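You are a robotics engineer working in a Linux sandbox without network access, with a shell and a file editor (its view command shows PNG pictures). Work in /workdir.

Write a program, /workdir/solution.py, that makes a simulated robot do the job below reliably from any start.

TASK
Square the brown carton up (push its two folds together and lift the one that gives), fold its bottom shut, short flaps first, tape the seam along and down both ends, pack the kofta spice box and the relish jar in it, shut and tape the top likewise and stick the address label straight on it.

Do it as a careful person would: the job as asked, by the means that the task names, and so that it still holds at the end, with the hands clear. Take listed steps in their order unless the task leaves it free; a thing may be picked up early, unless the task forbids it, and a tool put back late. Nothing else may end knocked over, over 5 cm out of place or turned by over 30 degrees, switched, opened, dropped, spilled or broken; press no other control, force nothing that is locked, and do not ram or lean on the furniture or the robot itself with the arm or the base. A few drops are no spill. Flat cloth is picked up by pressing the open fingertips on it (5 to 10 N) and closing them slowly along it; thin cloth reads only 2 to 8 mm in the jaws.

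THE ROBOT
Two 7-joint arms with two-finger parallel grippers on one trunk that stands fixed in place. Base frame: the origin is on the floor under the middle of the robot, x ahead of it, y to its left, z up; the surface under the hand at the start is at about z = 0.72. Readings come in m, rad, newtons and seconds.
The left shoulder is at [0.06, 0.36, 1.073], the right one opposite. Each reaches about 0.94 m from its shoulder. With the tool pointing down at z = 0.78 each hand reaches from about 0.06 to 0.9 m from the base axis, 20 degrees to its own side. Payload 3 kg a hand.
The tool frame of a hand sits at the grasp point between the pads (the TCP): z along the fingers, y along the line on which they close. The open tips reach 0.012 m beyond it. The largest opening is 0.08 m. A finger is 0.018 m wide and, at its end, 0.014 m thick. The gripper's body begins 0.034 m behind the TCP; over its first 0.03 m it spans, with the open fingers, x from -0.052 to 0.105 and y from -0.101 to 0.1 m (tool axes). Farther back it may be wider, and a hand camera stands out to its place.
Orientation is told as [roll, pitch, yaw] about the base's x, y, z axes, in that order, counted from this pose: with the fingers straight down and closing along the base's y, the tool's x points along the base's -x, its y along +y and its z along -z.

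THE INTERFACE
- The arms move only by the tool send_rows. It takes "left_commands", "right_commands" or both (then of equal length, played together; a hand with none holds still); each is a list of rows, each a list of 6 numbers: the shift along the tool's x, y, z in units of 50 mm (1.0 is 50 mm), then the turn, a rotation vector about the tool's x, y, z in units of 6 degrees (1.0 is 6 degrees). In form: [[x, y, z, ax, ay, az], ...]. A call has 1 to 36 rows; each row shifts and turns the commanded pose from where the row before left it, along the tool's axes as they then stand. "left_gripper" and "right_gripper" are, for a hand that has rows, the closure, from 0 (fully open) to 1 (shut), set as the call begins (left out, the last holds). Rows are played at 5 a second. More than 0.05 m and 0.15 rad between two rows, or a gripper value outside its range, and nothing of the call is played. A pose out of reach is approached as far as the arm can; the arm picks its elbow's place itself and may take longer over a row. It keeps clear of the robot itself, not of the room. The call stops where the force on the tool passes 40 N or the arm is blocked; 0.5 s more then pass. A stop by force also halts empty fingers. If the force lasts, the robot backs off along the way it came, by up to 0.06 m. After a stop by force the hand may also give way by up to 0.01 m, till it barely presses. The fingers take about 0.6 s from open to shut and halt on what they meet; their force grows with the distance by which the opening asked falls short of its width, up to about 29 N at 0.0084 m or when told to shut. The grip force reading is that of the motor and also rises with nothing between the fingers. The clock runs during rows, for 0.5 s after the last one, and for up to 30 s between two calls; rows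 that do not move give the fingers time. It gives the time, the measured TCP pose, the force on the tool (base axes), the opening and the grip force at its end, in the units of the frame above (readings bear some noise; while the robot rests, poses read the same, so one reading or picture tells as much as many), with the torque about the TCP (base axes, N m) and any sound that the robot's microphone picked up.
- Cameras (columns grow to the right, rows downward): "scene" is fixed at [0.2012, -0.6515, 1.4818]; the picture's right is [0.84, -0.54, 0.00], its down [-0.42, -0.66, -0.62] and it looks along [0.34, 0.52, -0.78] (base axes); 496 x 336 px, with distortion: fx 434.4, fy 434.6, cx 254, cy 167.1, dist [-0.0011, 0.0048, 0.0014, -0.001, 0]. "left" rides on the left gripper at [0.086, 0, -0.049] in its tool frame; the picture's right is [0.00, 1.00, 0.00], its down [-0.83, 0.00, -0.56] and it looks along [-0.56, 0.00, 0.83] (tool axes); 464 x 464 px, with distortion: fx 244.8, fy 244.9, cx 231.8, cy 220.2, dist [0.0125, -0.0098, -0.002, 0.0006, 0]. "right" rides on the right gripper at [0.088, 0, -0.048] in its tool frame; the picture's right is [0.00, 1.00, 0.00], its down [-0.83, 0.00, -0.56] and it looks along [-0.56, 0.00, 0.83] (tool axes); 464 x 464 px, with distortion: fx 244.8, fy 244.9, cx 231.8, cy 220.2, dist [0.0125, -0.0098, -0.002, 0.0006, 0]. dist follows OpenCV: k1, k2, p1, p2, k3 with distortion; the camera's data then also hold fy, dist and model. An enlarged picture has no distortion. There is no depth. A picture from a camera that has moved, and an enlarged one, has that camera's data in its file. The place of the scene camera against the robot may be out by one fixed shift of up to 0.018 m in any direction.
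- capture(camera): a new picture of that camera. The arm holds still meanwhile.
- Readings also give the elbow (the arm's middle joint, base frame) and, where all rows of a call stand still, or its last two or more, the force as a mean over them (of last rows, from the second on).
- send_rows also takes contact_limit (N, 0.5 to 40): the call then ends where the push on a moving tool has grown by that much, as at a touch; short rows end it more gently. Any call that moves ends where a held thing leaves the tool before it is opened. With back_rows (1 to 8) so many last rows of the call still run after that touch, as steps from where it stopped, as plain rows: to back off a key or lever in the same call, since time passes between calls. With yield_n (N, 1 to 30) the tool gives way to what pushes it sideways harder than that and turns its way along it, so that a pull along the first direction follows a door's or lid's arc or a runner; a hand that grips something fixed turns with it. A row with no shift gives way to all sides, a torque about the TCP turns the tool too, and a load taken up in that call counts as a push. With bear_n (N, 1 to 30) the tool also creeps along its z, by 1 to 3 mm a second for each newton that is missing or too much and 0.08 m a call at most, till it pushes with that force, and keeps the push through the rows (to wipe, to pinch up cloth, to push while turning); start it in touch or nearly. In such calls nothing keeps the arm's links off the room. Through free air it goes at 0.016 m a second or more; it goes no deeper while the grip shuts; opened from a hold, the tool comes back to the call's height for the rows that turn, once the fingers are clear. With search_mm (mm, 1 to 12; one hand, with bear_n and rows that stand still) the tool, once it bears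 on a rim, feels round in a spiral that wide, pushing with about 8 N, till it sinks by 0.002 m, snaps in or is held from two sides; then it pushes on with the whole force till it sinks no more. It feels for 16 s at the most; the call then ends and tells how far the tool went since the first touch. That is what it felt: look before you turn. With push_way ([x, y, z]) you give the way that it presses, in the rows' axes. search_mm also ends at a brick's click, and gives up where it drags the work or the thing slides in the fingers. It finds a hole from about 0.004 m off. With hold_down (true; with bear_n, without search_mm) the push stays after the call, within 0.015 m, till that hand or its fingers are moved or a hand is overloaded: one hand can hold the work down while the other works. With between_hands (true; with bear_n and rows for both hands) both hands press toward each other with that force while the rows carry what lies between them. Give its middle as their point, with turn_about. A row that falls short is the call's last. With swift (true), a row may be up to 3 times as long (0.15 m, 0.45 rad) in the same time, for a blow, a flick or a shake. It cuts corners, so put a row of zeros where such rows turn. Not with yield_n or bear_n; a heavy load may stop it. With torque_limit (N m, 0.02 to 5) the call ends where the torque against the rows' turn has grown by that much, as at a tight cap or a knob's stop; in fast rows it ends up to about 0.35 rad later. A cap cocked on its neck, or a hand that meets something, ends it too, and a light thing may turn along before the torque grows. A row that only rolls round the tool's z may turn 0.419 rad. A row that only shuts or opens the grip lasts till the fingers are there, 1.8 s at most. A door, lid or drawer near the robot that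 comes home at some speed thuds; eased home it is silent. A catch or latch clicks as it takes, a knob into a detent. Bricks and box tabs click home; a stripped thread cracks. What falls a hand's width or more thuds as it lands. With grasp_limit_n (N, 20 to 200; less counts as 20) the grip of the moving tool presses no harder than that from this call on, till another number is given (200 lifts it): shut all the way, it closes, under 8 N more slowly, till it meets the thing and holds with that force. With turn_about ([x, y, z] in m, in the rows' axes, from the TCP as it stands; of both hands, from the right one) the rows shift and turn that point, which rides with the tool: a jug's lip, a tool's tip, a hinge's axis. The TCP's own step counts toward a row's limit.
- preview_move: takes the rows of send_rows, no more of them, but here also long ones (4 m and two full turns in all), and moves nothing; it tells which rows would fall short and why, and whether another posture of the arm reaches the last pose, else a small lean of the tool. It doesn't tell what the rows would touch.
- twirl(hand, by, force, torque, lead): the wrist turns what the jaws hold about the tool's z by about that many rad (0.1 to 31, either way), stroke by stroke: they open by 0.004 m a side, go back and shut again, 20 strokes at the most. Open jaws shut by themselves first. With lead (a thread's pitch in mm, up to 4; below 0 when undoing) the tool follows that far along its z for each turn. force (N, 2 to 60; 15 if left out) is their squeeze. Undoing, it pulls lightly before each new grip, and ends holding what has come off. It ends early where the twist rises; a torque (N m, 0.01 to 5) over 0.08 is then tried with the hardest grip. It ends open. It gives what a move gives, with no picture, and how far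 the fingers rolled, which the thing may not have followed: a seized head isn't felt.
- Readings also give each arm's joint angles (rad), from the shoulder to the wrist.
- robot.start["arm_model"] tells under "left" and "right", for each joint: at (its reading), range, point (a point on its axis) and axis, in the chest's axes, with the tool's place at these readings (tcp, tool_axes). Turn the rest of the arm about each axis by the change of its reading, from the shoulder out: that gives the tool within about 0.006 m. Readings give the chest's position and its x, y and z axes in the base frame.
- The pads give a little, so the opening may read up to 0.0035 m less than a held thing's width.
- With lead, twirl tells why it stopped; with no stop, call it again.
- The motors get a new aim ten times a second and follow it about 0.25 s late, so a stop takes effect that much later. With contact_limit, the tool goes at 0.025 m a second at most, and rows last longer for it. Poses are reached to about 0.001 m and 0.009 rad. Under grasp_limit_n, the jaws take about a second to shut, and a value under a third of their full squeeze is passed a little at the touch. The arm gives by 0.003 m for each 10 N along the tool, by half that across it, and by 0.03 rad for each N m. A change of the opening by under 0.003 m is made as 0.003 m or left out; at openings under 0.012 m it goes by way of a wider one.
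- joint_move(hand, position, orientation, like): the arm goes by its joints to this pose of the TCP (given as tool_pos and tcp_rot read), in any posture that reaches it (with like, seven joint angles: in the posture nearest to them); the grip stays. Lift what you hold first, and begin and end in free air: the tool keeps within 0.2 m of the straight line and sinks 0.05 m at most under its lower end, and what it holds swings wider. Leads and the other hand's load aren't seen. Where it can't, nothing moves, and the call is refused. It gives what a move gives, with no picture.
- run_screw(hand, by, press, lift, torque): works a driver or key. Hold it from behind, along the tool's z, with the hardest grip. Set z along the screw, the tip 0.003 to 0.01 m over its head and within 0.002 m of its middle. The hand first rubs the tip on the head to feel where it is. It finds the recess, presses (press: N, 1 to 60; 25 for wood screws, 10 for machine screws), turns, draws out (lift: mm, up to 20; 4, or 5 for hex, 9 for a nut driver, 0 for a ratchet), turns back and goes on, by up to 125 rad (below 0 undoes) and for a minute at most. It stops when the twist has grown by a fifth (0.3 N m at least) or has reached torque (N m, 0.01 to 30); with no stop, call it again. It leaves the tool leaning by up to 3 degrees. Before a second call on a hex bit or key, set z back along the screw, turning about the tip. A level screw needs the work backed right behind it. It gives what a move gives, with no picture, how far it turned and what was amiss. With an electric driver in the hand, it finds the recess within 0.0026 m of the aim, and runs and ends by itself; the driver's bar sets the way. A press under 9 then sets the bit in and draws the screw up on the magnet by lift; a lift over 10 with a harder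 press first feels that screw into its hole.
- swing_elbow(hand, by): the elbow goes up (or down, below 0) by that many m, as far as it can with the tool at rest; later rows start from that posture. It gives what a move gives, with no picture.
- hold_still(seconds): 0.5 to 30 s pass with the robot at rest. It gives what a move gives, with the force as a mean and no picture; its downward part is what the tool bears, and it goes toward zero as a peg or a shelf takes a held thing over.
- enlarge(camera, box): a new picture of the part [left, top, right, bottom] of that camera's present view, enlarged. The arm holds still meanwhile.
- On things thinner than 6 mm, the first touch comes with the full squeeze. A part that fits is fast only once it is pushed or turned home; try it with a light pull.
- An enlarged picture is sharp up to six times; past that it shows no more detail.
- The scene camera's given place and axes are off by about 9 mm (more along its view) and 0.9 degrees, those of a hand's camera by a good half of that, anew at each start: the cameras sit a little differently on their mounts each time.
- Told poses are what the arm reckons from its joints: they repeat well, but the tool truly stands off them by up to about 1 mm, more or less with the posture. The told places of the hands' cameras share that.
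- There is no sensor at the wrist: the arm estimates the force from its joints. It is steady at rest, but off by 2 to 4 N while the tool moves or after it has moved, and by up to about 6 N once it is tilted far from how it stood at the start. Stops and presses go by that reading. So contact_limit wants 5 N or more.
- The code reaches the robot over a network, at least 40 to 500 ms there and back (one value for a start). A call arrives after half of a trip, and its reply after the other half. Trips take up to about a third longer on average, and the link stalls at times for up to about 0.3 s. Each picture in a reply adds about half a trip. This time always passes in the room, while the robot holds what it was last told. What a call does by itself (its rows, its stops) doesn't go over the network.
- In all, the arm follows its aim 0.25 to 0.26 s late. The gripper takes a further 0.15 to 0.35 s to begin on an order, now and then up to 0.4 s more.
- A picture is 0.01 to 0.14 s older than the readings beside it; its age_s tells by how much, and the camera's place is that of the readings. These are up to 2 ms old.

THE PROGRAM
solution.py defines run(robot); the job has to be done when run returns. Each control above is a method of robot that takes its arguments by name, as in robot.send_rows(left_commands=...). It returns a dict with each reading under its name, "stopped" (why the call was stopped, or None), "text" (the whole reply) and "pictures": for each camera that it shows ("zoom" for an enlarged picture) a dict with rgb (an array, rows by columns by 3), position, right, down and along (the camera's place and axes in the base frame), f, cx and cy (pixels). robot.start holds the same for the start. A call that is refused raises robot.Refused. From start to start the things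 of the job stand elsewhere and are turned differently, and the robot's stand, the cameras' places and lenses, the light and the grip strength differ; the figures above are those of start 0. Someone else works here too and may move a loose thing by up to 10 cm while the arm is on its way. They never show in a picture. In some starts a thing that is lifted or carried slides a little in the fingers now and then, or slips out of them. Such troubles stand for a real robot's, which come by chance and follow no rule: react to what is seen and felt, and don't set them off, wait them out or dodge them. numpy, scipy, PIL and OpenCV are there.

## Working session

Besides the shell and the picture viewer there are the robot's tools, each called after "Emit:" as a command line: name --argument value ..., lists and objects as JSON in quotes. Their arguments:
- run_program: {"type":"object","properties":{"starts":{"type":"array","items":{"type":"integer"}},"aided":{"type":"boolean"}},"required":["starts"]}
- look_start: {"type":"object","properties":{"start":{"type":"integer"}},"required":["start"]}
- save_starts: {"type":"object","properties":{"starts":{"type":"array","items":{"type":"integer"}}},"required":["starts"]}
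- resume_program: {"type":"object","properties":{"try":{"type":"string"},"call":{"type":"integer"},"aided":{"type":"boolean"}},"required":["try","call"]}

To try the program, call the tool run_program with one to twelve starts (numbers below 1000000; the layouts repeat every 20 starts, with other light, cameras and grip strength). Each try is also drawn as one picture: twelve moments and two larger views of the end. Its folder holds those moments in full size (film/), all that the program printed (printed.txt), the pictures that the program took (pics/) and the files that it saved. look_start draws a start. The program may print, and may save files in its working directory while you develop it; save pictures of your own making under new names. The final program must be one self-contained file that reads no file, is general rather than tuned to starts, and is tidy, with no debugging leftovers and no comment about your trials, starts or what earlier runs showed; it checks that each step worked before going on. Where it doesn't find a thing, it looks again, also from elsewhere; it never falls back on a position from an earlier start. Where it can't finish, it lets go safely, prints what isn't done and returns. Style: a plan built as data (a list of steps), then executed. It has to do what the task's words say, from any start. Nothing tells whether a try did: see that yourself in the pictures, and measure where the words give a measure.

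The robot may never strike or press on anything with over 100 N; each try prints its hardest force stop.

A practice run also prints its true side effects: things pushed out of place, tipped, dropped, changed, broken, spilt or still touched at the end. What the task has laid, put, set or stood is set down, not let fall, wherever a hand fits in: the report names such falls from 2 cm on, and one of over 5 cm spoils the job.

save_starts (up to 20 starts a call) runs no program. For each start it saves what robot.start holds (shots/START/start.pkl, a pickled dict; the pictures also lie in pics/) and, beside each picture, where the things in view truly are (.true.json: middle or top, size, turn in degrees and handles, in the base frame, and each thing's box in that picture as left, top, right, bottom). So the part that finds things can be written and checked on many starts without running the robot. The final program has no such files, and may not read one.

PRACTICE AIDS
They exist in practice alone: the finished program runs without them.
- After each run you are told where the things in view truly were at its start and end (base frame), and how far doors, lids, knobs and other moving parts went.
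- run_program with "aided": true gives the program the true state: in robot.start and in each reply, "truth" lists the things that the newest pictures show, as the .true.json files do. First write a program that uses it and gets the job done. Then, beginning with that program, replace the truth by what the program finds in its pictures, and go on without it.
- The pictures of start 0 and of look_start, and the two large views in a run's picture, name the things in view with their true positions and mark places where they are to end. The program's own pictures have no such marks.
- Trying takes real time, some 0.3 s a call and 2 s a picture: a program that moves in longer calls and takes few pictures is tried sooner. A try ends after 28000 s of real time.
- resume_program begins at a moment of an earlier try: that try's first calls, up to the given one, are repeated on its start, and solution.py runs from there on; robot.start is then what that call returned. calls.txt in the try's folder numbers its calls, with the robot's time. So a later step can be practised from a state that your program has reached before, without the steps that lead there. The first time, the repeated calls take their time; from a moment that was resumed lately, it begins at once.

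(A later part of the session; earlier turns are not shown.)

```bash
cd /workdir/dev && cat src/d_things* src/k_erect*
```

```text
# ---------------------------------------------------------------- shapes of the things

RIGHT_SIDE, FAR_END, LEFT_SIDE, NEAR_END = range(4)
OPEN, SHUT = (0, 0, 0, 0), (90, 90, 90, 90)      # flap angles, in that order
GUN_ROLLER = vec(0.1412, -0.0502, 0)             # gun axes: handle to nose, towards the blade, up when it lies
GUN_ROLL = vec(0.036, 0.009, 0)
GUN_HANDLE = ((-0.153, -0.019), (-0.0282, -0.0062), (-0.015, 0.015))
GUN_Z, ROLLER_RADIUS, ROLL_RADIUS, HUB_RADIUS, ROLL_HALF = TABLE + 0.029, 0.0123, 0.0535, 0.037, 0.025
LEAFLET_WIDTH, LEAFLET_HEIGHT, LEAFLET_LEAN = 0.42, 0.32, 35


def hand_blocks(pose, opening=0.0, whole=True):
    """The gripper, and with `whole` its camera and wrist too, as boxes."""
    gap = opening / 2
    spans = [((-0.02, 0.02), (-0.102, 0.102), (-0.105 if whole else -0.06, -0.034))]
    for s in (-1, 1):
        spans += [((-0.01, 0.01), sorted((s * gap, s * (gap + 0.015))), (-0.008, TIP)),
                  ((-0.011, 0.011), sorted((s * (gap + 0.002), s * (gap + 0.027))), (-0.036, -0.008))]
    if whole:
        spans += [((-0.052, -0.02), (-0.017, 0.017), (-0.08, -0.045)), ((0.078, 0.115), (-0.016, 0.016), (-0.083, -0.05)),
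                  ((0.02, 0.09), (-0.01, 0.01), (-0.13, -0.083)), ((-0.046, 0.046), (-0.046, 0.046), (-0.27, -0.105))]
    return [Block.spanning(pose.p, pose.R, *span) for span in spans]


def tube_faces(origin, along, across, tube, shear, lower, upper):
    """Both faces of the four walls and eight flaps; the origin is the middle of the first wall's inner face."""
    slant = WIDTH * (along * cos(shear) + across * sin(shear))
    start = origin - along * LENGTH / 2
    ring = [start, start + along * LENGTH, start + along * LENGTH + slant, start + slant, start]
    sense = np.cross(along, across)
    faces = []
    for k in range(4):
        span = ring[k + 1] - ring[k]
        way = unit(span)
        out = np.cross(way, sense)
        half = HEIGHT / 2 - SHORT_DROP * (k % 2)
        gap = way * (0.003 if k % 2 else 0.001)
        middle = ring[k] + out * CARD / 2
        for side in (-CARD / 2, CARD / 2):
            faces.append(quad(middle + out * side - tube * half, span, tube * 2 * half))
            for end, angle in ((-tube, lower[k]), (tube, upper[k])):
                normal = out * cos(angle) + end * sin(angle)
                faces.append(quad(middle + end * half + gap + normal * side, span - 2 * gap,
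                                  FLAP * (end * cos(angle) - out * sin(angle))))
    return faces


def lying_faces(values):
    """The carton on a long wall: that wall's place, then how far it is opened."""
    place = Place(*values[:3])
    shear = values[3] if len(values) > 3 else 2.0
    return tube_faces(place.at(z=TABLE + CARD), place.along, Z, place.across, shear, OPEN, OPEN)


def standing_faces(values, rim):
    """The carton with its upper hinges at `rim`: place, angle between the walls, the four upper flaps."""
    place, shear = Place(*values[:3]), values[3]
    origin = place.at(-WIDTH / 2 * cos(shear), -WIDTH / 2 * sin(shear), rim - HEIGHT / 2)
    return tube_faces(origin, place.along, place.across, Z, shear, OPEN if rim == RIM_INVERTED else SHUT, values[4:8])


def label_faces(values, z=LABEL_Z):
    place = Place(*values[:3])
    return [quad(place.at(-LABEL_LENGTH / 2, -LABEL_WIDTH / 2, z), place.along * LABEL_LENGTH, place.across * LABEL_WIDTH)]


def leaflet_faces(place):
    """The leaflet's foot, as it shows on a chart of the table."""
    return [quad(place.at(0, -LEAFLET_WIDTH / 2), place.across * LEAFLET_WIDTH, place.along * 0.04)]


def lid_faces(values):
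    return [disc(vec(values[0], values[1], TABLE + JAR_HEIGHT), JAR_RADIUS - 0.001)]


def gun_faces(values):
    """The gun's red parts: handle and hub."""
    place = Place(*values)
    hub = disc(place.at(*GUN_ROLL[:2], GUN_Z + ROLL_HALF), HUB_RADIUS, 28)
    return Block.spanning(place.at(z=GUN_Z), place.axes, *GUN_HANDLE).faces() + [hub]


def blocks_of(name, place):
    """A thing on the table (of the carton, its flat state) as boxes to keep clear of."""
    if name == "carton":
        return [Block.standing(place, (-0.112, 0.262), (-0.127, 0.127), (0, 0.013))]
    if name == "jar":
        return [Block.standing(place.shifted(0, 0, yaw), (-0.026, 0.026), (-0.014, 0.014), (0, JAR_HEIGHT))
                for yaw in (0, 60, 120)]
    if name == "box":
        return [Block(place.at(z=TABLE + BOX_SIZE[2] / 2), place.axes, BOX_SIZE / 2)]
    if name == "gun":
        roll = place.shifted(*GUN_ROLL[:2])
        return ([Block.standing(roll.shifted(0, 0, yaw), (-0.054, 0.054), (-0.023, 0.023), (0, 0.058)) for yaw in (0, 45, 90, 135)]
                + [Block.standing(place, *GUN_HANDLE[:2], (0, 0.045)), Block.standing(place, (0.08, 0.155), (-0.063, -0.015), (0, 0.056))])
    if name == "label":
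        return [Block.standing(place, (-0.033, 0.086), (-0.06, 0.06), (0, 0.075)),
                Block.standing(place, (-0.057, -0.033), (-0.038, 0.038), (0.06, 0.076))]
    axes = turn(place.across, LEAFLET_LEAN) @ place.axes
    return [Block.spanning(place.at(), axes, (0, 0.05), (-LEAFLET_WIDTH / 2, LEAFLET_WIDTH / 2), (0, LEAFLET_HEIGHT))]


def standing_block(place, rim, splay):
    half = SIDE + FLAP * sin(max(0, splay))
    return Block.standing(place, (-END, END), (-half, half), (0, rim + FLAP - TABLE))


def block_faces(name, place):
    return [face for block in blocks_of(name, place) for face in block.faces()]


def card_contrast(view):
    return view.warmth, view.brown, view.neutral


def filled(mask, size):
    return cv2.morphologyEx(mask.astype(np.uint8), cv2.MORPH_CLOSE, np.ones((size, size), np.uint8)) > 0


LYING = Outline(lying_faces, card_contrast)
LABEL = Outline(label_faces, lambda v: (v.rgb.min(2), v.white, ~v.white))
JAR = Outline(lid_faces, lambda v: (v.rgb[..., 1] - v.rgb[..., 2], v.yellow, v.free))
BOX = Outline(lambda values: block_faces("box", Place(*values)), lambda v: (v.warmth, v.warm, v.neutral))
GUN = Outline(gun_faces, lambda v: (v.rgb[..., 0] - 2 * v.rgb[..., 1] + 0.8 * v.rgb[..., 2], v.red, ~v.red))


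class Looks(NamedTuple):
    """How to search for a thing: its shape and colour, the level that shows it, the yaws it may have."""
    faces: Callable
    colour: Callable
    z: float
    yaws: range
    least_score: float
    outline: Outline = None


LOOKS = {
    "carton": Looks(lying_faces, lambda v: v.card, TABLE + 0.008, range(-140, -39, 4), 0.5, LYING),
    "label": Looks(label_faces, lambda v: filled(v.white, 7), LABEL_Z, range(-60, 61, 6), 0.45, LABEL),
    "leaflet": Looks(leaflet_faces, lambda v: filled(v.pale & v.free, 25), TABLE + 0.01, range(-24, 25, 2), 0.3),
    "jar": Looks(lid_faces, lambda v: v.yellow, TABLE + JAR_HEIGHT - 0.003, range(1), 0.45, JAR),
    "box": Looks(BOX.faces, lambda v: filled(v.warm, 7), TABLE + 0.03, range(0, 180, 10), 0.45, BOX),
    "gun": Looks(GUN.faces, lambda v: v.red, TABLE + 0.05, range(-90, 91, 5), 0.45, GUN),
}


def find(name, views, near=None, others=(), roughly=False):
    """The thing's place in the views, leaving the faces of other things aside; None if it isn't there."""
    looks = LOOKS[name]
    large = name in ("carton", "leaflet")
    span = 0.42 if large or name == "gun" else 0.2
    xs, ys = ((0.15, 1.05), (-0.95, 0.65)) if near is None else np.add.outer(near[:2], (-span, span))
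    chart = Chart(xs, ys, 0.006 if large else 0.003)
    colour = chart.mean(views, lambda v: looks.colour(v) & ~v.silhouette(others, 1), looks.z)
    for _ in range(4):
        place, score = chart.best_place(colour, looks.faces, looks.yaws)
        if score < looks.least_score:
            break
        if roughly or looks.outline is None:
            return place
        values, found = fit_outline(views, looks.outline, place, (0.02, 0.02, 10), (7, 4, 2.5, 2.5))
        if found > 0.4:
            return Place(*values)
        colour[np.hypot(chart.grid[..., 0] - place.x, chart.grid[..., 1] - place.y) < 0.035] = 0
    return None


def fit_standing(views, rim, guess, shear, flaps):
    """Place, wall angle and upper flap angles of the standing carton, and how well they fit the views."""
    outline = Outline(lambda values: standing_faces(values, rim), card_contrast)
    gains = [view.free * (2.0 * view.brown - 1) for view in views]
    ribs = [view.ribbed for view in views]

    def refined(values, *reaches):
        return fit_outline(views, outline, values, (0.02, 0.02, 8, 8 if shear < 85 else 1.5, 3, 3, 3, 3), reaches)

    def evidence(values, k):
        faces = outline.faces(values)
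        inner, outer = faces[6 * k + 2], faces[6 * k + 5]
        edge = np.linspace(inner[2] + outer[2], inner[3] + outer[3], 60)[None] / 2
        return sum(gain[view.silhouette(faces)].sum() / 4000 + np.nansum(view.sample(rib, edge)) / 60
                   for view, gain, rib in zip(views, gains, ribs))

    values = vec(*guess, shear, *flaps)
    for reaches in ((20, 12, 7, 4), (7, 4)):
        values, _ = refined(values, *reaches)
        for k in range(0 if flaps is SHUT else 4):
            values = max((np.where(np.arange(8) == 4 + k, angle, values) for angle in range(-70, 93, 2)),
                         key=lambda trial: evidence(trial, k))
    return refined(values, 5, 3, 2.5)


def tape_shows(views, carton, rim):
    """Whether tape, which is redder than the card, lies all along the seam and down both ends."""
    def excess(view, line):
        tape, card = (np.nanmean(view.sample(view.redness, np.array([line + carton.across * a for a in offsets])), 0)
                      for offsets in ((-0.01, 0.01), (-0.05, 0.05)))
        return np.nan_to_num(tape - card)

    seam = np.linspace(carton.at(-0.1, 0, rim), carton.at(0.1, 0, rim), 40)
    ends = [np.linspace(carton.at(end * END, 0, rim - 0.008), carton.at(end * END, 0, rim - 0.035), 10) for end in (1, -1)]
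    stretches = [np.max([excess(view, seam) for view in views], 0), *map(excess, views, ends)]
    return all((stretch > 0.035).mean() > 0.85 for stretch in stretches)


def handle_in(view):
    """Width and length, in pixels, of the gun's handle in a picture from the hand that holds it."""
    red = (view.redness > 0.22) & (view.yellowness < 0.45 * view.redness)
    _, parts = cv2.connectedComponents(cv2.morphologyEx(red.astype(np.uint8), cv2.MORPH_OPEN, np.ones((5, 5), np.uint8)))
    widths = ((parts == parts[100, 232]) & red).sum(1)
    return vec(widths[20:60].mean(), (widths > 40).sum())


def interior(views, carton):
    """The inside of the upright carton, as each view shows it."""
    points = placed(Chart((-0.1, 0.1), (-0.07, 0.07), 0.002).grid, carton) + Z * (TABLE + 0.045)
    return np.log(np.array([[view.sample(channel, points) for channel in np.moveaxis(view.rgb, -1, 0)] for view in views]) + 0.05)


def changed_area(before, after):
    change = np.abs(np.nan_to_num(after - before)).max(1) > 0.33
    return max(cv2.erode(part.astype(np.uint8), np.ones((4, 4), np.uint8)).sum() for part in change) * 0.002 ** 2


def find_table(views):
    """The table's front left corner, with `along` pointing away from the front edge."""
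    chart = Chart((0.2, 0.8), (-0.7, 0.75), 0.004)
    grey = chart.mean(views, lambda v: v.table, TABLE)
    points, grey = chart.grid[np.isfinite(grey)], grey[np.isfinite(grey)]

    def sharpest_rise(positions, values):
        bins = ((positions - positions.min()) / chart.cell).astype(int)
        profile = np.bincount(bins, values) / np.maximum(np.bincount(bins), 20)
        rise = gaussian_filter1d(profile, 2, order=1, mode="nearest") * (np.cumsum(profile) < 8)
        return rise.max(), positions.min() + chart.cell * (rise.argmax() + 0.5)

    (_, front), yaw = max((sharpest_rise(points @ heading(yaw), grey), yaw) for yaw in np.arange(-12, 12.1, 0.5))
    strip = np.abs(points @ heading(yaw) - front - 0.16) < 0.14
    _, left = sharpest_rise(points[strip] @ heading(yaw - 90), grey[strip])
    return Place(*(heading(yaw) * front + heading(yaw - 90) * left)[:2], yaw)


# ---------------------------------------------------------------- steps: erecting the carton

def slide_flat(job):
    """Drags the flat carton, under the right fingertips, to where there is room to square it."""
    arms, flat, goal = job.arms, job.carton, job.spots["square"]
    way = [job.spots["corner"], goal] if flat.distance(goal) > 0.03 else [goal]

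    def on_top(place, up=-0.005):
        return tip_at(place.at(0.075, 0, TABLE + 0.013 + up), hand_axes(-place.across))

    arms.rise()
    arms.fly("right", on_top(flat, 0.2), grip=0, rest=1)
    job.confirm("carton", "right")
    arms.go("right", on_top(flat, 0.012))
    arms.go("right", on_top(flat), step=0.004, rest=1)
    arms.go("right", *map(on_top, way), step=0.01, spin=2, rest=1)
    job.note("carton", goal)
    job.find_carton()


def square_up(job):
    """Pushes the two folds together, lifts the one that gives and bends it past square, so that it stays."""
    arms, flat, start = job.arms, job.carton, job.shear
    lying = flat.shifted(DRIFT)

    def opening(angle):
        push = np.interp(angle, (4, 12, 20, 30, 45), (0.013, 0.009, 0.006, 0.004, 0.003))
        return squaring(drifted(flat, angle), angle, push, np.interp(angle, (20, 60, 85), (0, -0.001, -0.003)))

    def bearing_down(angle):
        return squaring(lying, angle, 0.003, np.interp(angle, (95, 120, 137), (-0.006, -0.003, -0.001)))[1]

    beside = squaring(flat, start, -0.008)
    arms.rise()
    arms.fly_both([pose.at_height(0.98) for pose in beside], [pose.raised(0.04) for pose in beside], grips=(0.3, 0.3), rest=1)
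    values, found = fit_outline([job.look(hand) for hand in HANDS], LYING, (*flat, start), (0.01, 0.01, 5, 1), (20, 12, 7, 4))
    require(found > 0.25 and flat.distance(Place(*values[:3])) < 0.01, "the carton is not where it was")
    require(not arms.go_both(beside, contact_limit=10), "a finger came down on the flat carton")
    job.shear = 20
    arms.go_both(opening(start), step=0.003, rest=2)
    arms.go_both(*[opening(angle) for angle in (*np.arange(3, 20, 1.5), *np.arange(21, 91, 3)) if angle > start], step=0.01)
    arms.go("right", bearing_down(84), step=0.002, rest=1)
    left = arms.aim["left"].moved(-flat.along * 0.025)
    arms.go("left", left, step=0.005)
    arms.go("left", left.moved(Z * 0.3 - flat.along * 0.05))
    arms.go("right", *map(bearing_down, np.linspace(87, 136, 17)), step=0.01, rest=2)
    arms.go("right", *[squaring(lying, angle, 0.002, 0.001)[1] for angle in np.linspace(133, 88, 12)], step=0.012)
    arms.go("right", arms.aim["right"].moved(flat.along * 0.02 + Z * 0.08))
    job.measure_lying(lying, 88)


def stand_up(job):
    """Lifts the lying carton by a flap, so that it swings bottom up, and stands it on its top flaps."""
    arms, lying = job.arms, job.carton
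    pinch = roof_pinch(lying, job.shear)
    before = pinch.moved(-lying.across * 0.04)
    idle = ASIDE if yaw_of(before.wrist - SHOULDER["right"]) > 40 else PARK       # turns the shoulder's flat side to the left wrist
    arms.fly_both([before.raised(0.13), idle["right"]], (before, None), grips=(0.5, 0))
    arms.go("left", pinch, step=0.015, rest=1)
    arms.go("left", pinch.raised(0.015), grip=1, step=0.003, rest=1)
    require(arms.width("left") > 0.0012, "the fingers missed the flap")
    rest = Flap.of(job.spots["stand"], RIM_INVERTED, LEFT_SIDE).pinch(-1)
    job.held = ("carton", "left", rest)
    arms.go("left", *lifted_by_roof(pinch, lying), step=0.015, spin=5)
    arms.fly("left", rest.raised(0.04), step=0.02, spin=6)
    set_down(job, rest)
    job.rim, job.shear = RIM_INVERTED, 77
    job.measure_standing(guess=job.spots["stand"])


def fold_short_flaps_together(job):
    """Both hands fold the bottom's short flaps in at once, which also trues the carton."""
    arms = job.arms
    flaps = job.flap(NEAR_END), job.flap(FAR_END)

    def pushing(angle, gap=0.0):
        radius = np.interp(angle, (20, 45, 90, 120), (0.06, 0.04, 0.029, 0.031))
        return [flap.on_face(angle, radius, hand_axes(flap.out, lean=55), gap=gap) for flap in flaps]

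    ready = pushing(0, 0.03)
    arms.fly_both([Pose(pose.p + Z * 0.1 + flap.out * 0.03, hand_axes(flap.out, lean=30)) for pose, flap in zip(ready, flaps)],
                  ready, grips=(1, 1))
    arms.go_both(*map(pushing, np.arange(0, 121, 5)), step=0.01, rest=3)
    arms.go_both(*map(pushing, (95, 70, 40)), step=0.015)
    arms.go_both([arms.aim[hand].moved(Z * 0.05 + flap.out * 0.05) for hand, flap in zip(HANDS, flaps)])
    job.shear = 88
    job.measure_standing((0, 60, 0, 60))


def turn_to_work(job):
    """Lifts the carton by a long flap and sets it down where the tape gun can run along it."""
    arms, goal = job.arms, job.spots["work"]
    flap = max(job.flap(RIGHT_SIDE), job.flap(LEFT_SIDE), key=lambda flap: flap.out @ (Y - X))
    pinch, rest = flap.pinch(1), Flap.of(goal, RIM_INVERTED, LEFT_SIDE, flap.angle).pinch(1)
    arms.fly_both([pinch.raised(0.07), PARK["right"]], grips=(0.6, 0))
    arms.go("left", pinch, step=0.02)
    arms.go("left", grip=1, rest=4)
    require(arms.width("left") > 0.0012, "the fingers missed the flap")
    job.held = ("carton", "left", rest)
    arms.go("left", pinch.raised(0.03), step=0.012)
    arms.fly("left", rest.raised(0.03), step=0.015, spin=5)
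    set_down(job, rest)
    job.measure_standing(guess=goal)


def turn_over(job):
    """Both hands squeeze the carton and turn it upright, in two quarter turns."""
    arms, goal = job.arms, job.spots["work"]
    turns = flip_turns(job.carton, goal)
    ready = squeezing(turns[0][0], -90, -0.015)
    arms.fly_both([pose.raised(0.2) for pose in ready], ready, grips=(0.4, 0.4))
    for start, end, corner in turns:
        first, *turning, last = quarter_turn(start, end, corner)
        arms.go_both(squeezing(start, -90, -0.015))
        arms.go_both(first, step=0.006, rest=1)
        arms.go_both(*turning, step=0.018, spin=7)
        arms.go_both([pose.raised(-0.005) for pose in last], step=0.002, contact_limit=7)
        arms.go_both(squeezing(end, 0, -0.015), step=0.01)
    job.rim = RIM_UPRIGHT
    arms.go_both([pose.at_height(1.05) for pose in squeezing(end, 0, -0.045)],
                 *[squeezing((goal._replace(yaw=10), 1.045), roll, -0.045) for roll in (-30, -60, -90)])
    job.measure_standing(OPEN, goal)
```

```bash
cd /workdir/dev && cat src/c_view* tail.py; cat build.py lg.sh
```

```text
# ---------------------------------------------------------------- pictures

class View:
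    """An undistorted hand-camera picture, with colours relative to the table's grey."""

    def __init__(self, picture, mount, grey=None):
        self.focal = vec(picture["f"], picture.get("fy", picture["f"]))
        self.middle = vec(picture["cx"], picture["cy"])
        lens = np.array([[self.focal[0], 0, self.middle[0]], [0, self.focal[1], self.middle[1]], [0, 0, 1]])
        rgb = cv2.undistort(np.ascontiguousarray(picture["rgb"]), lens, np.asarray(picture.get("dist", np.zeros(5))))
        self.size = vec(*rgb.shape[1::-1])
        self.told_place = np.asarray(picture["position"], float)
        self.told_axes = np.column_stack([picture["right"], picture["down"], picture["along"]])
        self.mount = mount
        self.grey = self.commonest_grey(rgb) if grey is None else grey
        self.rgb = rgb.astype(np.float32) / self.grey.astype(np.float32)
        r, g, b = np.moveaxis(cv2.GaussianBlur(self.rgb, (0, 0), 0.9) + 0.02, -1, 0)
        self.redness, self.yellowness, self.light = np.log(r / g), np.log(g / b), (r + g + b) / 3
        self.free = np.ones(r.shape, bool)          # not hidden by the hand or anything in it

    @staticmethod
    def commonest_grey(rgb):
        pixels = cv2.blur(rgb, (5, 5))[:290:3, ::3].reshape(-1, 3).astype(float) + 1
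        pixels = pixels[(np.ptp(pixels, axis=1) < 0.26 * pixels.max(1)) & (pixels[:, 0] < 1.1 * pixels[:, 2])]
        grey = np.median(pixels, axis=0)
        return np.median(pixels[np.abs(pixels / grey - 1).max(1) < 0.25], axis=0)

    def camera(self, mount=None):
        mount = self.mount if mount is None else mount
        return self.told_place + self.told_axes @ mount[:3], self.told_axes @ Rotation.from_rotvec(mount[3:]).as_matrix()

    def project(self, points, mount=None):
        place, axes = self.camera(mount)
        local = (points - place) @ axes
        return self.middle + self.focal * local[..., :2] / np.maximum(local[..., 2:], 0.01)

    def silhouette(self, faces, grow=0):
        mask = np.zeros(self.light.shape, np.uint8)
        for face in faces:
            if ((face - self.told_place) @ self.told_axes[:, 2]).min() > 0.015:
                cv2.fillConvexPoly(mask, np.rint(self.project(face) * 16).astype(np.int32), 1, shift=4)
        if grow:
            mask = (cv2.dilate if grow > 0 else cv2.erode)(mask, np.ones((2 * abs(grow) + 1,) * 2, np.uint8))
        return mask > 0

    def hide(self, blocks):
        self.free &= ~self.silhouette([face for block in blocks for face in block.faces()], 3)

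    def sample(self, image, points):
        """The image's values at points in space; NaN where the view doesn't show them."""
        pixels = np.clip(self.project(points), -9, 9999).astype(np.float32)
        shown = np.where(self.free, image, np.nan).astype(np.float32)
        return cv2.remap(shown, pixels[..., 0], pixels[..., 1], cv2.INTER_LINEAR, borderValue=np.nan)

    def share(self, mask, faces):
        """The part of the faces' picture that the mask covers."""
        region = self.silhouette(faces) & self.free
        return mask[region].mean() if region.sum() > 12 else np.nan

    @property
    def neutral(self):
        return (np.abs(self.redness) < 0.08) & (np.abs(self.yellowness) < 0.11)

    @property
    def table(self):
        return self.neutral & (self.light > 0.6) & (self.light < 1.3)

    @property
    def card(self):
        return (self.redness > 0.11) & (self.redness < 0.31) & (self.yellowness > 0.14) & (self.yellowness < 0.46)

    @property
    def brown(self):
        return (self.redness > 0.1) & (self.redness < 0.65) & (self.yellowness > 0.12)

    @property
    def yellow(self):
        glare = (self.light > 1.4) & (self.yellowness > 0.33)
        return (self.redness > -0.05) & (self.redness < 0.55) & ((self.yellowness > 0.56) & (self.light > 0.75) | glare)

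    @property
    def red(self):
        return (self.redness > 0.42) & (self.yellowness < 0.45 * self.redness)

    @property
    def white(self):
        return (self.light > 1.5) & (np.abs(self.redness) < 0.15) & (np.abs(self.yellowness) < 0.2)

    @property
    def pale(self):
        return (self.light > 1.22) & (np.abs(self.redness) < 0.13) & (np.abs(self.yellowness) < 0.22)

    @property
    def warm(self):
        return (self.redness > 0.09) & (self.redness + self.yellowness > 0.18)

    @property
    def ribbed(self):
        """How much the picture looks like the cut edge of corrugated card."""
        level = np.log(self.rgb[..., 0] + 0.05)
        detail = np.abs(cv2.GaussianBlur(level, (0, 0), 0.7) - cv2.GaussianBlur(level, (0, 0), 2.5))
        return np.clip(cv2.GaussianBlur(detail * self.brown, (0, 0), 1.5) / 0.12, 0, 1)

    @property
    def warmth(self):
        return self.rgb[..., 0] - self.rgb[..., 2]


class Outline(NamedTuple):
    """How a thing stands out: its faces from its parameters, and (signal, inside, outside) from a view."""
    faces: Callable
    contrast: Callable


class EdgeMatch:
    """Points on an outline's silhouette, each paired with the nearest fitting edge in one view."""

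    def __init__(self, view, outline, values, reach):
        self.view, self.outline = view, outline
        faces = outline.faces(values)
        covered = view.silhouette(faces)
        ends, parts, normals, first = [], [], [], 0
        for face in faces:
            corners = view.project(face)
            for k, corner in enumerate(corners):
                step = corners[(k + 1) % len(face)] - corner
                length = np.linalg.norm(step)
                if 1.5 < length < 1500:
                    normal = vec(step[1], -step[0]) / length
                    normal *= np.sign(normal @ (corner - corners.mean(0)))
                    count = max(1, int(length / 5))
                    parts += list((np.arange(count) + 0.5) / count)
                    ends += [(first + k, first + (k + 1) % len(face))] * count
                    normals += [normal] * count
            first += len(face)
        self.ends, self.parts = np.array(ends, int).reshape(-1, 2), np.array(parts)[:, None]
        self.normals = np.array(normals).reshape(-1, 2)
        self.targets = view.project(self.points(faces))
        self.keep((self.targets > 4).all(1) & (self.targets < view.size - 5).all(1))
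        self.keep(~self.look(covered, vec(1.8))[:, 0] & ~self.look(covered, vec(4))[:, 0]
                  & self.look(view.free, vec(-3, 3)).all(1))
        self.expected = len(self.parts)

        signal, inside, outside = outline.contrast(view)
        steps = np.arange(-reach - 1, reach + 1.1, 0.5)
        fall = -gaussian_filter1d(self.look(signal, steps), 1.6, axis=1, order=1, mode="nearest")
        fits = self.look(inside & view.free, steps - 2.5) & self.look(outside & view.free, steps + 2.5)
        fits &= (fall > np.roll(fall, 1, 1)) & (fall >= np.roll(fall, -1, 1)) & (np.abs(steps) <= reach) & (fall > 0.008)
        best = np.clip(np.argmax(fits * fall / (1 + np.abs(steps) / reach), axis=1), 1, len(steps) - 2)
        before, peak, after = (fall[np.arange(len(best)), best + k] for k in (-1, 0, 1))
        offsets = steps[best] + 0.25 * (after - before) / np.maximum(2 * peak - before - after, 1e-9)
        self.targets = self.targets + self.normals * offsets[:, None]
        self.keep(fits.any(1))

    def keep(self, chosen):
        self.ends, self.parts, self.normals, self.targets = (
            a[chosen] for a in (self.ends, self.parts, self.normals, self.targets))

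    def look(self, image, steps):
        pixels = self.targets[:, None] + self.normals[:, None] * steps[None, :, None]
        return map_coordinates(image, [pixels[..., 1], pixels[..., 0]], order=int(image.dtype != bool), mode="nearest")

    def points(self, faces):
        corners = np.concatenate(faces)
        return corners[self.ends[:, 0]] * (1 - self.parts) + corners[self.ends[:, 1]] * self.parts

    def misses(self, faces, mount=None):
        return ((self.view.project(self.points(faces), mount) - self.targets) * self.normals).sum(1)


def fit_outline(views, outline, guess, spread, reaches=(12, 7, 4, 2.5, 2.5)):
    """Parameters that lay the outline on the views' edges, and the part of it that found its edge."""
    guess, spread = np.asarray(guess, float), np.asarray(spread, float)
    steps = np.zeros(len(guess))
    for reach in reaches:
        matches = [EdgeMatch(view, outline, guess + steps * spread, reach) for view in views]

        def misses(s):
            faces = outline.faces(guess + s * spread)
            return np.concatenate([match.misses(faces) for match in matches] + [s])
        result = least_squares(misses, steps, loss="cauchy", f_scale=reach / 4, max_nfev=8)
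        steps = result.x
    found = (np.abs(result.fun[:-len(steps)]) < 1.2).sum()
    return guess + steps * spread, found / max(20, sum(match.expected for match in matches))


def fit_mount(views, things):
    """The camera's offset on its mount (shift, turn) that makes its views of the things agree."""
    spread = np.concatenate([vec(0.005, 0.005, 0.005, 0.008, 0.008, 0.008)] + [vec(0.05, 0.05, 20)] * len(things))
    guess = np.concatenate([views[0].mount] + [place for _, place in things])
    steps = np.zeros(len(guess))
    for reach in (12, 8, 5, 3, 2.5):
        values = guess + steps * spread
        for view in views:
            view.mount = values[:6]
        matches = [[EdgeMatch(view, outline, place, reach) for view in views]
                   for (outline, _), place in zip(things, values[6:].reshape(-1, 3))]

        def misses(s):
            trial = guess + s * spread
            shapes = [outline.faces(place) for (outline, _), place in zip(things, trial[6:].reshape(-1, 3))]
            return np.concatenate([m.misses(faces, trial[:6]) for row, faces in zip(matches, shapes) for m in row] + [s])
        steps = least_squares(misses, steps, loss="cauchy", f_scale=reach / 4, max_nfev=8).x
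    for view in views:
        view.mount = (guess + steps * spread)[:6]
    return views[0].mount


class Chart:
    """A grid over a level area, to lay views on."""

    def __init__(self, xs, ys, cell):
        self.cell = cell
        self.grid = np.stack(np.meshgrid(np.arange(*xs, cell), np.arange(*ys, cell), [0.0], indexing="ij"), -1)[:, :, 0]

    def mean(self, views, colour, z):
        """How much of the colour the views show on the level z; NaN where none shows it."""
        layers = np.array([view.sample(colour(view), self.grid + Z * z) for view in views])
        count = np.isfinite(layers).sum(0)
        return np.where(count > 0, np.nansum(layers, 0) / np.maximum(count, 1), np.nan)

    def best_place(self, chart, faces, yaws, rim=0.008):
        """The place where the flat shape is best filled and least surrounded by the charted colour."""
        half = int((max(np.abs(face[:, :2]).max() for face in faces(Place(0, 0))) * 1.5 + rim) / self.cell)
        chart = np.nan_to_num(chart.astype(np.float32), nan=0.25)
        best = (-np.inf, None)
        for yaw in yaws:
            shape = np.zeros((2 * half + 1,) * 2, np.uint8)
            for face in faces(Place(0, 0, yaw)):
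                cv2.fillConvexPoly(shape, np.rint((face[:, 1::-1] / self.cell + half) * 16).astype(np.int32), 1, shift=4)
            ring = cv2.dilate(shape, np.ones((3, 3), np.uint8), iterations=int(np.ceil(rim / self.cell))) - shape
            score = cv2.filter2D(chart, -1, (shape / shape.sum() - 0.7 * ring / ring.sum()).astype(np.float32),
                                 borderType=cv2.BORDER_REPLICATE)
            top = np.unravel_index(score.argmax(), score.shape)
            if score[top] > best[0]:
                best = (score[top], Place(*self.grid[top][:2], yaw))
        return best[1], best[0]


# ======== development tail
import os, sys, pickle, time, base64, traceback
np.set_printoptions(precision=4, suppress=True, linewidth=200)
TRUTH={}; _log=open('log.txt','w'); _st=dict(calls=CALL0,pic=0,job=None,step=0)
def log(*a): print(*a,file=_log,flush=True)
def _r(v,k=1,f='.0f'): return ' '.join('?' if x is None else format(x*k,f) for x in v)
def tcarton(full=False):
    T=TRUTH; c=T.get('brown carton')
    if not c: return ''
    f=lambda n: T.get('brown carton '+n,{}).get('now'); S=('left','right','front','back')
    w=f('left wall') or f('right wall')
    r=f"c {_r(c['centre'],1000)} y{c['yaw']:.0f} t{c['tilt']} w{_r([w])} b {_r([f(s+' bottom flap') for s in S])} t {_r([f(s+' top flap') for s in S])}".replace(' -0 ',' 0 ').replace(' -0 ',' 0 ').replace('b 90 90 90 90 ','')
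    if r==_st.get('tc') and not full: return '='
    _st['tc']=r; return r
def _where():
    out=[]; f=sys._getframe(2)
    while f and f.f_code.co_name not in ('perform','_perform'):
        if f.f_code.co_name not in ('order','follow','go','go_both','fly','fly_both','picture','look','_look','look_from','<listcomp>','<dictcomp>') : out.append(f'{f.f_code.co_name}:{f.f_lineno}')
        f=f.f_back
    return '<'.join(out[:2])
def swivel(h,o):
    R_=Rotation.from_euler('xyz',o[h+'_tcp_rot']).as_matrix()@FINGERS_DOWN; a=unit(vec(*o[h+'_tool_pos'])-R_[:,2]*.21-SHOULDER[h]); side=unit(np.cross(Z,a)); up=np.cross(a,side); e=vec(*o[h+'_elbow'])-SHOULDER[h]
    return np.degrees(np.arctan2(e@side*(1 if h=='left' else -1),e@up))
class Proxy:
    def __init__(s,robot): s._r=robot; s.start=robot.start; s.Refused=robot.Refused; s._note(robot.start)
    def _note(s,o):
        t=o.get('truth') or []
        for x in (t.get('things',[]) if isinstance(t,dict) else t): TRUTH[x['name']]=x
    def __getattr__(s,n):
        def call(**kw):
            o=getattr(s._r,n)(**kw); _st['calls']+=1; s._note(o); _st['last']=o
            if n not in ('capture','enlarge','preview_move'):
                m=f"{_st['calls']} {o['time']:.0f}s {_where()}"
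                for h in HANDS:
                    if h+'_commands' in kw or kw.get('hand')==h:
                        q=vec(*o[h+'_joint angles']); lo,hi=JR[h]; g=np.minimum(q-lo,hi-q)
                        m+=f" |{h[0].upper()} {_r(o[h+'_tool_pos'],1000)} F {_r(o[h+'_wrist_force'])} w{o[h+'_width']*1000:.1f} e{swivel(h,o):.0f}"+(f" j{g.argmin()+1}:{g.min():.2f}" if g.min()<0.3 else '')+(f' tw{q[2]:.1f}' if abs(q[2])>.7 else '')
                m+=' | '+tcarton()+' '+' '.join(l for l in o['text'].split('\n') if l.startswith('heard') or 'out of reach' in l and n!='swing_elbow')+(' STOP '+o['stopped'][:90] if o['stopped'] else '')
                J=_st['job']; H=J and J.held
                if H and H[0]!='carton':
                    g=TRUTH.get({'jar':'relish jar','box':'kofta spice box','gun':'red tape gun'}[H[0]]); h=H[1]
                    if g and g is not _st.get('lastg'):
                        _st['lastg']=g; R_=Rotation.from_euler('xyz',o[h+'_tcp_rot']).as_matrix()@FINGERS_DOWN; d=R_.T@(vec(*g['centre'])-o[h+'_tool_pos'])
                        if np.abs(d-_st.get('inhand',9)).max()>0.0025: m+=f" inhand {_r(d,1000)} t{g.get('tilt')}"; _st['inhand']=d
                for n_ in ('kofta spice box','relish jar','red tape gun','address label','label feeder','leaflet'):
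                    g=TRUTH.get(n_)
                    if g:
                        k_=n_.split()[-1]; now=vec(*g['centre']); old=_st.get(k_)
                        if old is not None and np.linalg.norm(now-old)>0.004 and not (H and H[0]==k_): m+=f" *{k_} {_r(now,1000)} y{g['yaw']:.0f} t{g.get('tilt')}"
                        _st[k_]=now
                log(m)
            return o
        return call
_lo=vec(-2.86,-1.73,-2.86,0.105,-2.86,-0.576,-3.648); JR=JOINT_RANGES
_look0=Job.look; VIEWS=[]
def _look(job,hand):
    v=_look0(job,hand); _st['pic']+=1; name=f"v{_st['calls']:03d}{hand[0]}"
    if SAVE_VIEWS:
        p=dict(_st['last']['pictures'][hand]); p['rgb']=cv2.imencode('.png',p['rgb'])[1]
        pickle.dump(dict(p=p,T=dict(TRUTH),mount=job.mounts[hand],grey=v.grey,free=np.packbits(v.free),pose={h:tuple(job.arms.pose(h)) for h in HANDS},where=_where()),open(name+'.pkl','wb'))
    log('   look',name,_where()); return v
Job.look=_look
_fit0=fit_outline
def fit_outline(*a,**k):
    v,f=_fit0(*a,**k); w=_where()
    if not w.startswith(('find','refined','<genexpr>')): log('   fit',w,np.round(v,4),f'{f:.2f}')
    return v,f
def _plain(x):
    if isinstance(x,Place): return ('Place',tuple(x))
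    if isinstance(x,Pose): return ('Pose',tuple(x))
    if isinstance(x,Block): return ('Block',tuple(x))
    if isinstance(x,list): return [_plain(v) for v in x]
    if isinstance(x,tuple): return ('tuple',[_plain(v) for v in x])
    if isinstance(x,dict): return {k:_plain(v) for k,v in x.items()}
    return x
def _rich(x):
    if isinstance(x,tuple) and len(x)==2 and isinstance(x[0],str): return tuple(_rich(x[1])) if x[0]=='tuple' else {'Place':Place,'Pose':Pose,'Block':Block}[x[0]](*x[1])
    if isinstance(x,list): return [_rich(v) for v in x]
    if isinstance(x,dict): return {k:_rich(v) for k,v in x.items()}
    return x
def true_place(name):
    n,d={'carton':('brown carton',0),'label':('address label',90),'jar':('relish jar',0),'box':('kofta spice box',0),'gun':('red tape gun',0),'leaflet':('leaflet',90)}.get(name,('',0))
    if n not in TRUTH: return None
    g=TRUTH[n]; p=Place(*g['centre'][:2],g['yaw']+d)
    if name=='carton' and g['centre'][2]>0.76:
        w=TRUTH.get(n+' left wall',TRUTH.get(n+' right wall',{})).get('now',90); s=1 if g['centre'][2]>0.81 else -1
        return p.shifted(0.075*cos(w),s*(0.0018+0.075*sin(w)))
    return p.shifted(-0.0965) if name=='leaflet' else p
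def errs(job):
    s=''
    for name,p in job.places.items():
        t=true_place(name)
        if t is None: s+=f' {name}=({p.x:.3f},{p.y:.3f},{p.yaw:.0f})'; continue
        d=p.axes.T@(p.at()-t.at())*1000; s+=f' {name}=({p.x:.3f},{p.y:.3f},{p.yaw:.0f})[{d[0]:.0f},{d[1]:.0f}'+('' if name=='jar' else f',{wrap(p.yaw-t.yaw,180):.0f}')+']'
    return s
_perform0=perform
def _perform(job,step):
    k=FULL.index(step)
    _st['job']=job; t0=time.process_time(); log(f"== {k} {step.name} (call {_st['calls']})")
    pickle.dump((_st['calls'],_plain(dict({a:b for a,b in job.__dict__.items() if a!='arms'},aim=job.arms.aim))),open(f'state{k}.pkl' if not os.path.exists(f'state{k}.pkl') else f'state{k}_{_st["calls"]}.pkl','wb'))
    if k>=UPTO: raise Trouble('end of the practice')
    def action(job):
        try: return step.action(job)
        except Exception as e:
            log('!! TROUBLE',repr(e)[:200],traceback.extract_tb(e.__traceback__)[-1].lineno)
            if not isinstance(e,Trouble): log(traceback.format_exc())
            raise
    try: _perform0(job,step._replace(action=action))
    finally:
        if AIDED_LOOK and TRUTH: job.arms.robot.capture(camera='scene')
        log(f'   cpu {time.process_time()-t0:.0f}s',errs(job),f'sh {job.shear:.0f} fl',_r(job.flaps),'|',tcarton(True)); pickle.dump(TRUTH,open(f'truth{k}.pkl','wb'))
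perform=_perform; FULL=list(PLAN)
if STATE:
    _init0=Job.__init__
    def _init(job,robot):
        _init0(job,robot); st=_rich(pickle.loads(base64.b64decode(STATE))); job.arms.aim=st.pop('aim'); job.__dict__.update(st)
    Job.__init__=_init
    PLAN=[s_._replace(done=lambda job,d=s_.done: _st['job'] is None or d(job)) if k_<FIRST else s_ for k_,s_ in enumerate(PLAN)]; FULL=PLAN
_run0=run; _print=print
def run(robot):
    globals()['print']=lambda *a,**k: _print(*a,**k) if k else _print(' '.join(map(str,a))[:110])
    try: _run0(Proxy(robot))
    except Exception as e: _print('CRASH',repr(e)[:150]); log(traceback.format_exc())
_grip0=handle_in
def handle_in(view):
    job=_st['job']
    if TRUTH: job.arms.robot.capture(camera='scene')
    g=TRUTH.get('red tape gun'); P=job.arms.pose('right'); r=_grip0(view)
    log('   handle',_r(r),'grip',job.arms.reply['right_finger_force'],*(('gun in hand',_r(P.R.T@(vec(*g['centre'])-P.p),1000,'.1f'),'tilt',g.get('tilt')) if g else ()))
    return r
_share0=View.share
def _share(*a):
    r=_share0(*a); log(f'   share {r:.2f}'); return r
View.share=_share
_tape0=tape_shows
def tape_shows(*a):
    r=_tape0(*a); log('   tape_shows',r); return r
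_area0=changed_area
def changed_area(*a):
    r=_area0(*a); log(f'   changed area {r*1e4:.1f} cm2'); return r
"""build.py final | build.py [upto] [try step]"""
import sys,glob,pickle,base64,numpy as np
src=''.join(open(f).read().rstrip('\n')+'\n\n' for f in sorted(glob.glob('/workdir/dev/src/[a-y]_*.py'))).rstrip('\n')+'\n'
a=sys.argv[1:]
if a[:1]!=['final']:
    upto=int(a[0]) if a else 99; first=0; state=''; call=0
    if len(a)>1:
        first=int(a[2]); call,st=pickle.load(open(f'/workdir/runs/{a[1]}/state{first}.pkl','rb')); state=base64.b64encode(pickle.dumps(st)).decode()
        print('resume',a[1],'call',call)
    m=pickle.load(open('/workdir/shots/1/start.pkl','rb'))['arm_model']
    jr={h:np.array(m[h]['range']).T.tolist() for h in ('left','right')}
    src+=f"\nUPTO={upto}; FIRST={first}; CALL0={call}; STATE={state!r}; SAVE_VIEWS=True; AIDED_LOOK=True; JOINT_RANGES={jr}\n"+open('/workdir/dev/tail.py').read()
    import os
    if os.path.exists('/workdir/dev/extra.py'): src+=open('/workdir/dev/extra.py').read()
compile(src,'solution.py','exec'); open('/workdir/solution.py','w').write(src); print(len(src.split('\n')),'lines')
#!/bin/bash
# lg.sh [dir-pattern] [from step] [to step]
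cd /workdir/runs; d=$(ls -d ${1:-}*_start* 2>/dev/null | tail -1); [ -d "$1" ] && d=$1; echo $d
awk -v a=${2:-0} -v b=${3:-99} '/^== /{k=$2} k>=a&&k<=b' $d/log.txt | grep -v -E "^ +look|watch:|^[0-9]+ [0-9]+s rise:" | sed -E 's/<action:[0-9]+//; s/ -0( |$)/ 0\1/g; s/ -0( |$)/ 0\1/g; s/ (label|gun|leaflet)=\([^)]*\)(\[[^]]*\])?//g' | cut -c1-${W:-210}
```

```bash
cd /workdir/dev && W=220 ./lg.sh 085_start11 19 20; W=220 ./lg.sh 085_start16 8 8 | head -60
```

```text
085_start11
== 19 peel the label off (call 348)
349 781s peel_label:1674 |L 461 119 990 F 2 0 -2 w36.1 e-5 |R 452 -517 1080 F 0 1 -3 w0.0 e1 | = 
351 784s peel_label:1677 |L 478 116 803 F 2 1 -1 w36.1 e21 | = 
   fit confirm:1120<peel_label:1678 [ 0.5661  0.1084 -6.1117] 0.80
353 786s peel_label:1679 |L 518 113 803 F 0 0 0 w36.1 e23 | = 
354 788s peel_label:1680 |L 515 113 809 F -8 5 16 w4.7 e22 | =  *label 569 108 801 y-96 t0
355 792s peel_label:1681 |L 469 117 923 F 1 1 0 w0.4 e2 tw0.8 | =  *label 507 114 879 y-96 t51
   share 0.05
   cpu 0s  carton=(0.500,-0.141,27)[-2,-0,-0] jar=(0.488,0.207,0)[1,410] box=(0.339,0.298,45)[221,384,-73] sh 90 fl 85 89 86 91 | c 465 -72 772 y27 t90 w89 t 90 90 90 90
== 20 stick the label on (call 357)
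359 798s untwist:1084 |L 400 249 1081 F 0 -1 -1 w0.4 e1 |R 452 -517 1080 F 0 -2 0 w0.0 e1 | =  *label 398 250 1022 y-45 t90
360 802s stick_label:1700 |L 444 -131 930 F 3 1 -2 w0.4 e19 | =  *label 483 -109 892 y-63 t43
361 806s stick_label:1701 |L 429 -139 850 F 0 1 2 w0.4 e25 | c 465 -73 772 y27 t90 w89 t 90 90 90 90  *label 475 -114 837 y-63 t0
362 811s stick_label:1704 |R 505 -102 848 F 1 -2 0 w0.0 e10 | = 
363 813s stick_label:1705 |R 506 -103 841 F -7 -4 26 w0.0 e10 | = 
364 814s stick_label:1706 |L 428 -139 850 F 2 2 0 w8.6 e25 | = 
365 816s stick_label:1707 |L 401 -154 866 F 0 0 -1 w8.6 e24 | =  *label 471 -115 826 y-63 t0
366 818s stick_label:1708 |L 356 -65 932 F 2 0 -1 w8.6 e13 tw0.8 | = 
367 821s stick_label:1709 |L 400 250 1082 F 0 -1 0 w8.6 e-0 | = 
368 822s stick_label:1710 |R 506 -102 895 F 1 -1 -1 w0.0 e8 | = 
369 826s stick_label:1712 |R 517 -92 847 F 0 -1 0 w0.0 e10 | = 
370 834s stick_label:1713 |R 446 -129 840 F 0 -1 -1 w0.0 e6 | = 
371 835s stick_label:1713 |R 432 -136 838 F 1 -2 0 w0.0 e5 | c 466 -74 772 y27 t90 w89 t 90 90 90 90  STOP stopped in row 4 (right hand): the force on the tool passed its limit at 40 N (the reading
!! TROUBLE Trouble('stopped in row 4 (right hand): the force on the tool passed its limit at 40 N (the readings are from after the stop); the commanded pose is now the measured one') 755
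373 838s let_go:1793 |L 400 300 1081 F 0 -1 0 w8.6 e3 | = 
374 839s let_go:1793 |R 432 -186 1030 F 0 -2 -1 w0.0 e-9 | = 
   cpu 4s  carton=(0.501,-0.142,27)[-1,0,0] jar=(0.488,0.207,0)[1,410] box=(0.339,0.298,45)[221,384,-73] sh 90 fl 85 47 86 8 | c 466 -74 772 y27 t90 w89 t 90 90 90 90
379 846s let_go:1793<run:1832 |L 380 29 1054 F 1 -3 -1 w80.0 e-5 | = 
380 847s let_go:1793<run:1832 |R 456 -355 1053 F 0 0 0 w80.0 e0 | = 
085_start16
== 8 tape the bottom (call 131)
132 308s tape_seam:1537 |L 479 -111 1073 F 0 -1 -1 w79.9 e6 |R 450 -520 1079 F 0 3 2 w79.9 e2 | = 
133 312s take:1260<tape_seam:1538 |R 685 -520 886 F -1 1 -1 w56.0 e-1 | = 
   fit confirm:1120<take:1262 [ 0.7026 -0.4892 34.5571] 0.71
135 313s take:1264<tape_seam:1538 |R 686 -522 805 F -1 0 2 w56.0 e-1 | = 
   fit confirm:1120<take:1262 [ 0.7022 -0.49   34.5106] 0.46
137 317s take:1264<tape_seam:1538 |R 686 -522 745 F 0 -1 1 w56.0 e-1 | = 
138 320s take:1267<tape_seam:1538 |R 686 -522 745 F -2 0 0 w21.8 e-1 | =  inhand -33 17 -4 t0
   handle 218 427 grip 27.9 gun in hand -32.9 16.7 -3.7 tilt 0
141 327s tape_seam:1542 |R 618 -299 950 F 0 -3 2 w29.3 e3 | =  inhand -92 -15 -3 t90
142 330s hold_seam:1515<tape_seam:1543 |L 495 -170 958 F 0 -1 -1 w79.9 e12 | =  inhand -75 18 -2 t90
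143 333s hold_seam:1516<tape_seam:1543 |L 495 -172 912 F 1 -2 13 w78.4 e12 | c 565 -72 846 y-164 t90 w88 t 0 0 1 2 
144 336s tape_seam:1544 |R 730 -102 1112 F -2 2 -6 w21.8 e8 | c 564 -71 846 y-164 t90 w88 t 0 0 1 2  inhand -73 17 -25 t73
   handle 0 0 grip 28.2 gun in hand -73.0 17.3 -25.5 tilt 73
!! TROUBLE Trouble('the gun has slid in the fingers') 45
147 340s lay_gun_back:1524<let_go:1780 |R 762 -272 1004 F 0 1 -3 w21.8 e74 | c 564 -71 846 y-164 t90 w87 t 0 0 2 2 right hand out of reach, approached as far as the arm can: row 9 (row 9: the arm is stretched; short by 0
148 342s let_go:1787 |R 762 -272 1004 F 0 2 -1 w55.9 e72 | c 564 -71 846 y-164 t90 w87 t 1 0 2 2  *gun 743 -217 749 y-113 t0
151 346s let_go:1793 |L 495 -119 1029 F 1 -1 -1 w79.9 e8 | = 
152 347s let_go:1793 |R 760 -290 1028 F -1 2 -1 w55.9 e66 | = right hand out of reach, approached as far as the arm can: row 1 (row 1: the arm is stretched; short by 0.008 m and 0.0 rad)
   cpu 0s  carton=(0.582,-0.146,15)[-1,-1,-1] jar=(0.701,0.150,0)[-1,1] box=(0.579,0.301,45)[0,1,-0] sh 88 fl 55 88 45 78 | c 564 -70 846 y-164 t90 w88 b 89 89 52 52 t 1 0 2 1
156 352s let_go:1793<run:1832 |L 493 -66 1033 F 0 -2 -1 w79.9 e5 | = 
157 353s let_go:1793<run:1832 |R 756 -297 1030 F 0 2 -2 w79.9 e57 | = right hand out of reach, approached as far as the arm can: row 1 (row 1: the arm is stretched; short by 0.017 m and 0.0 rad)
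```

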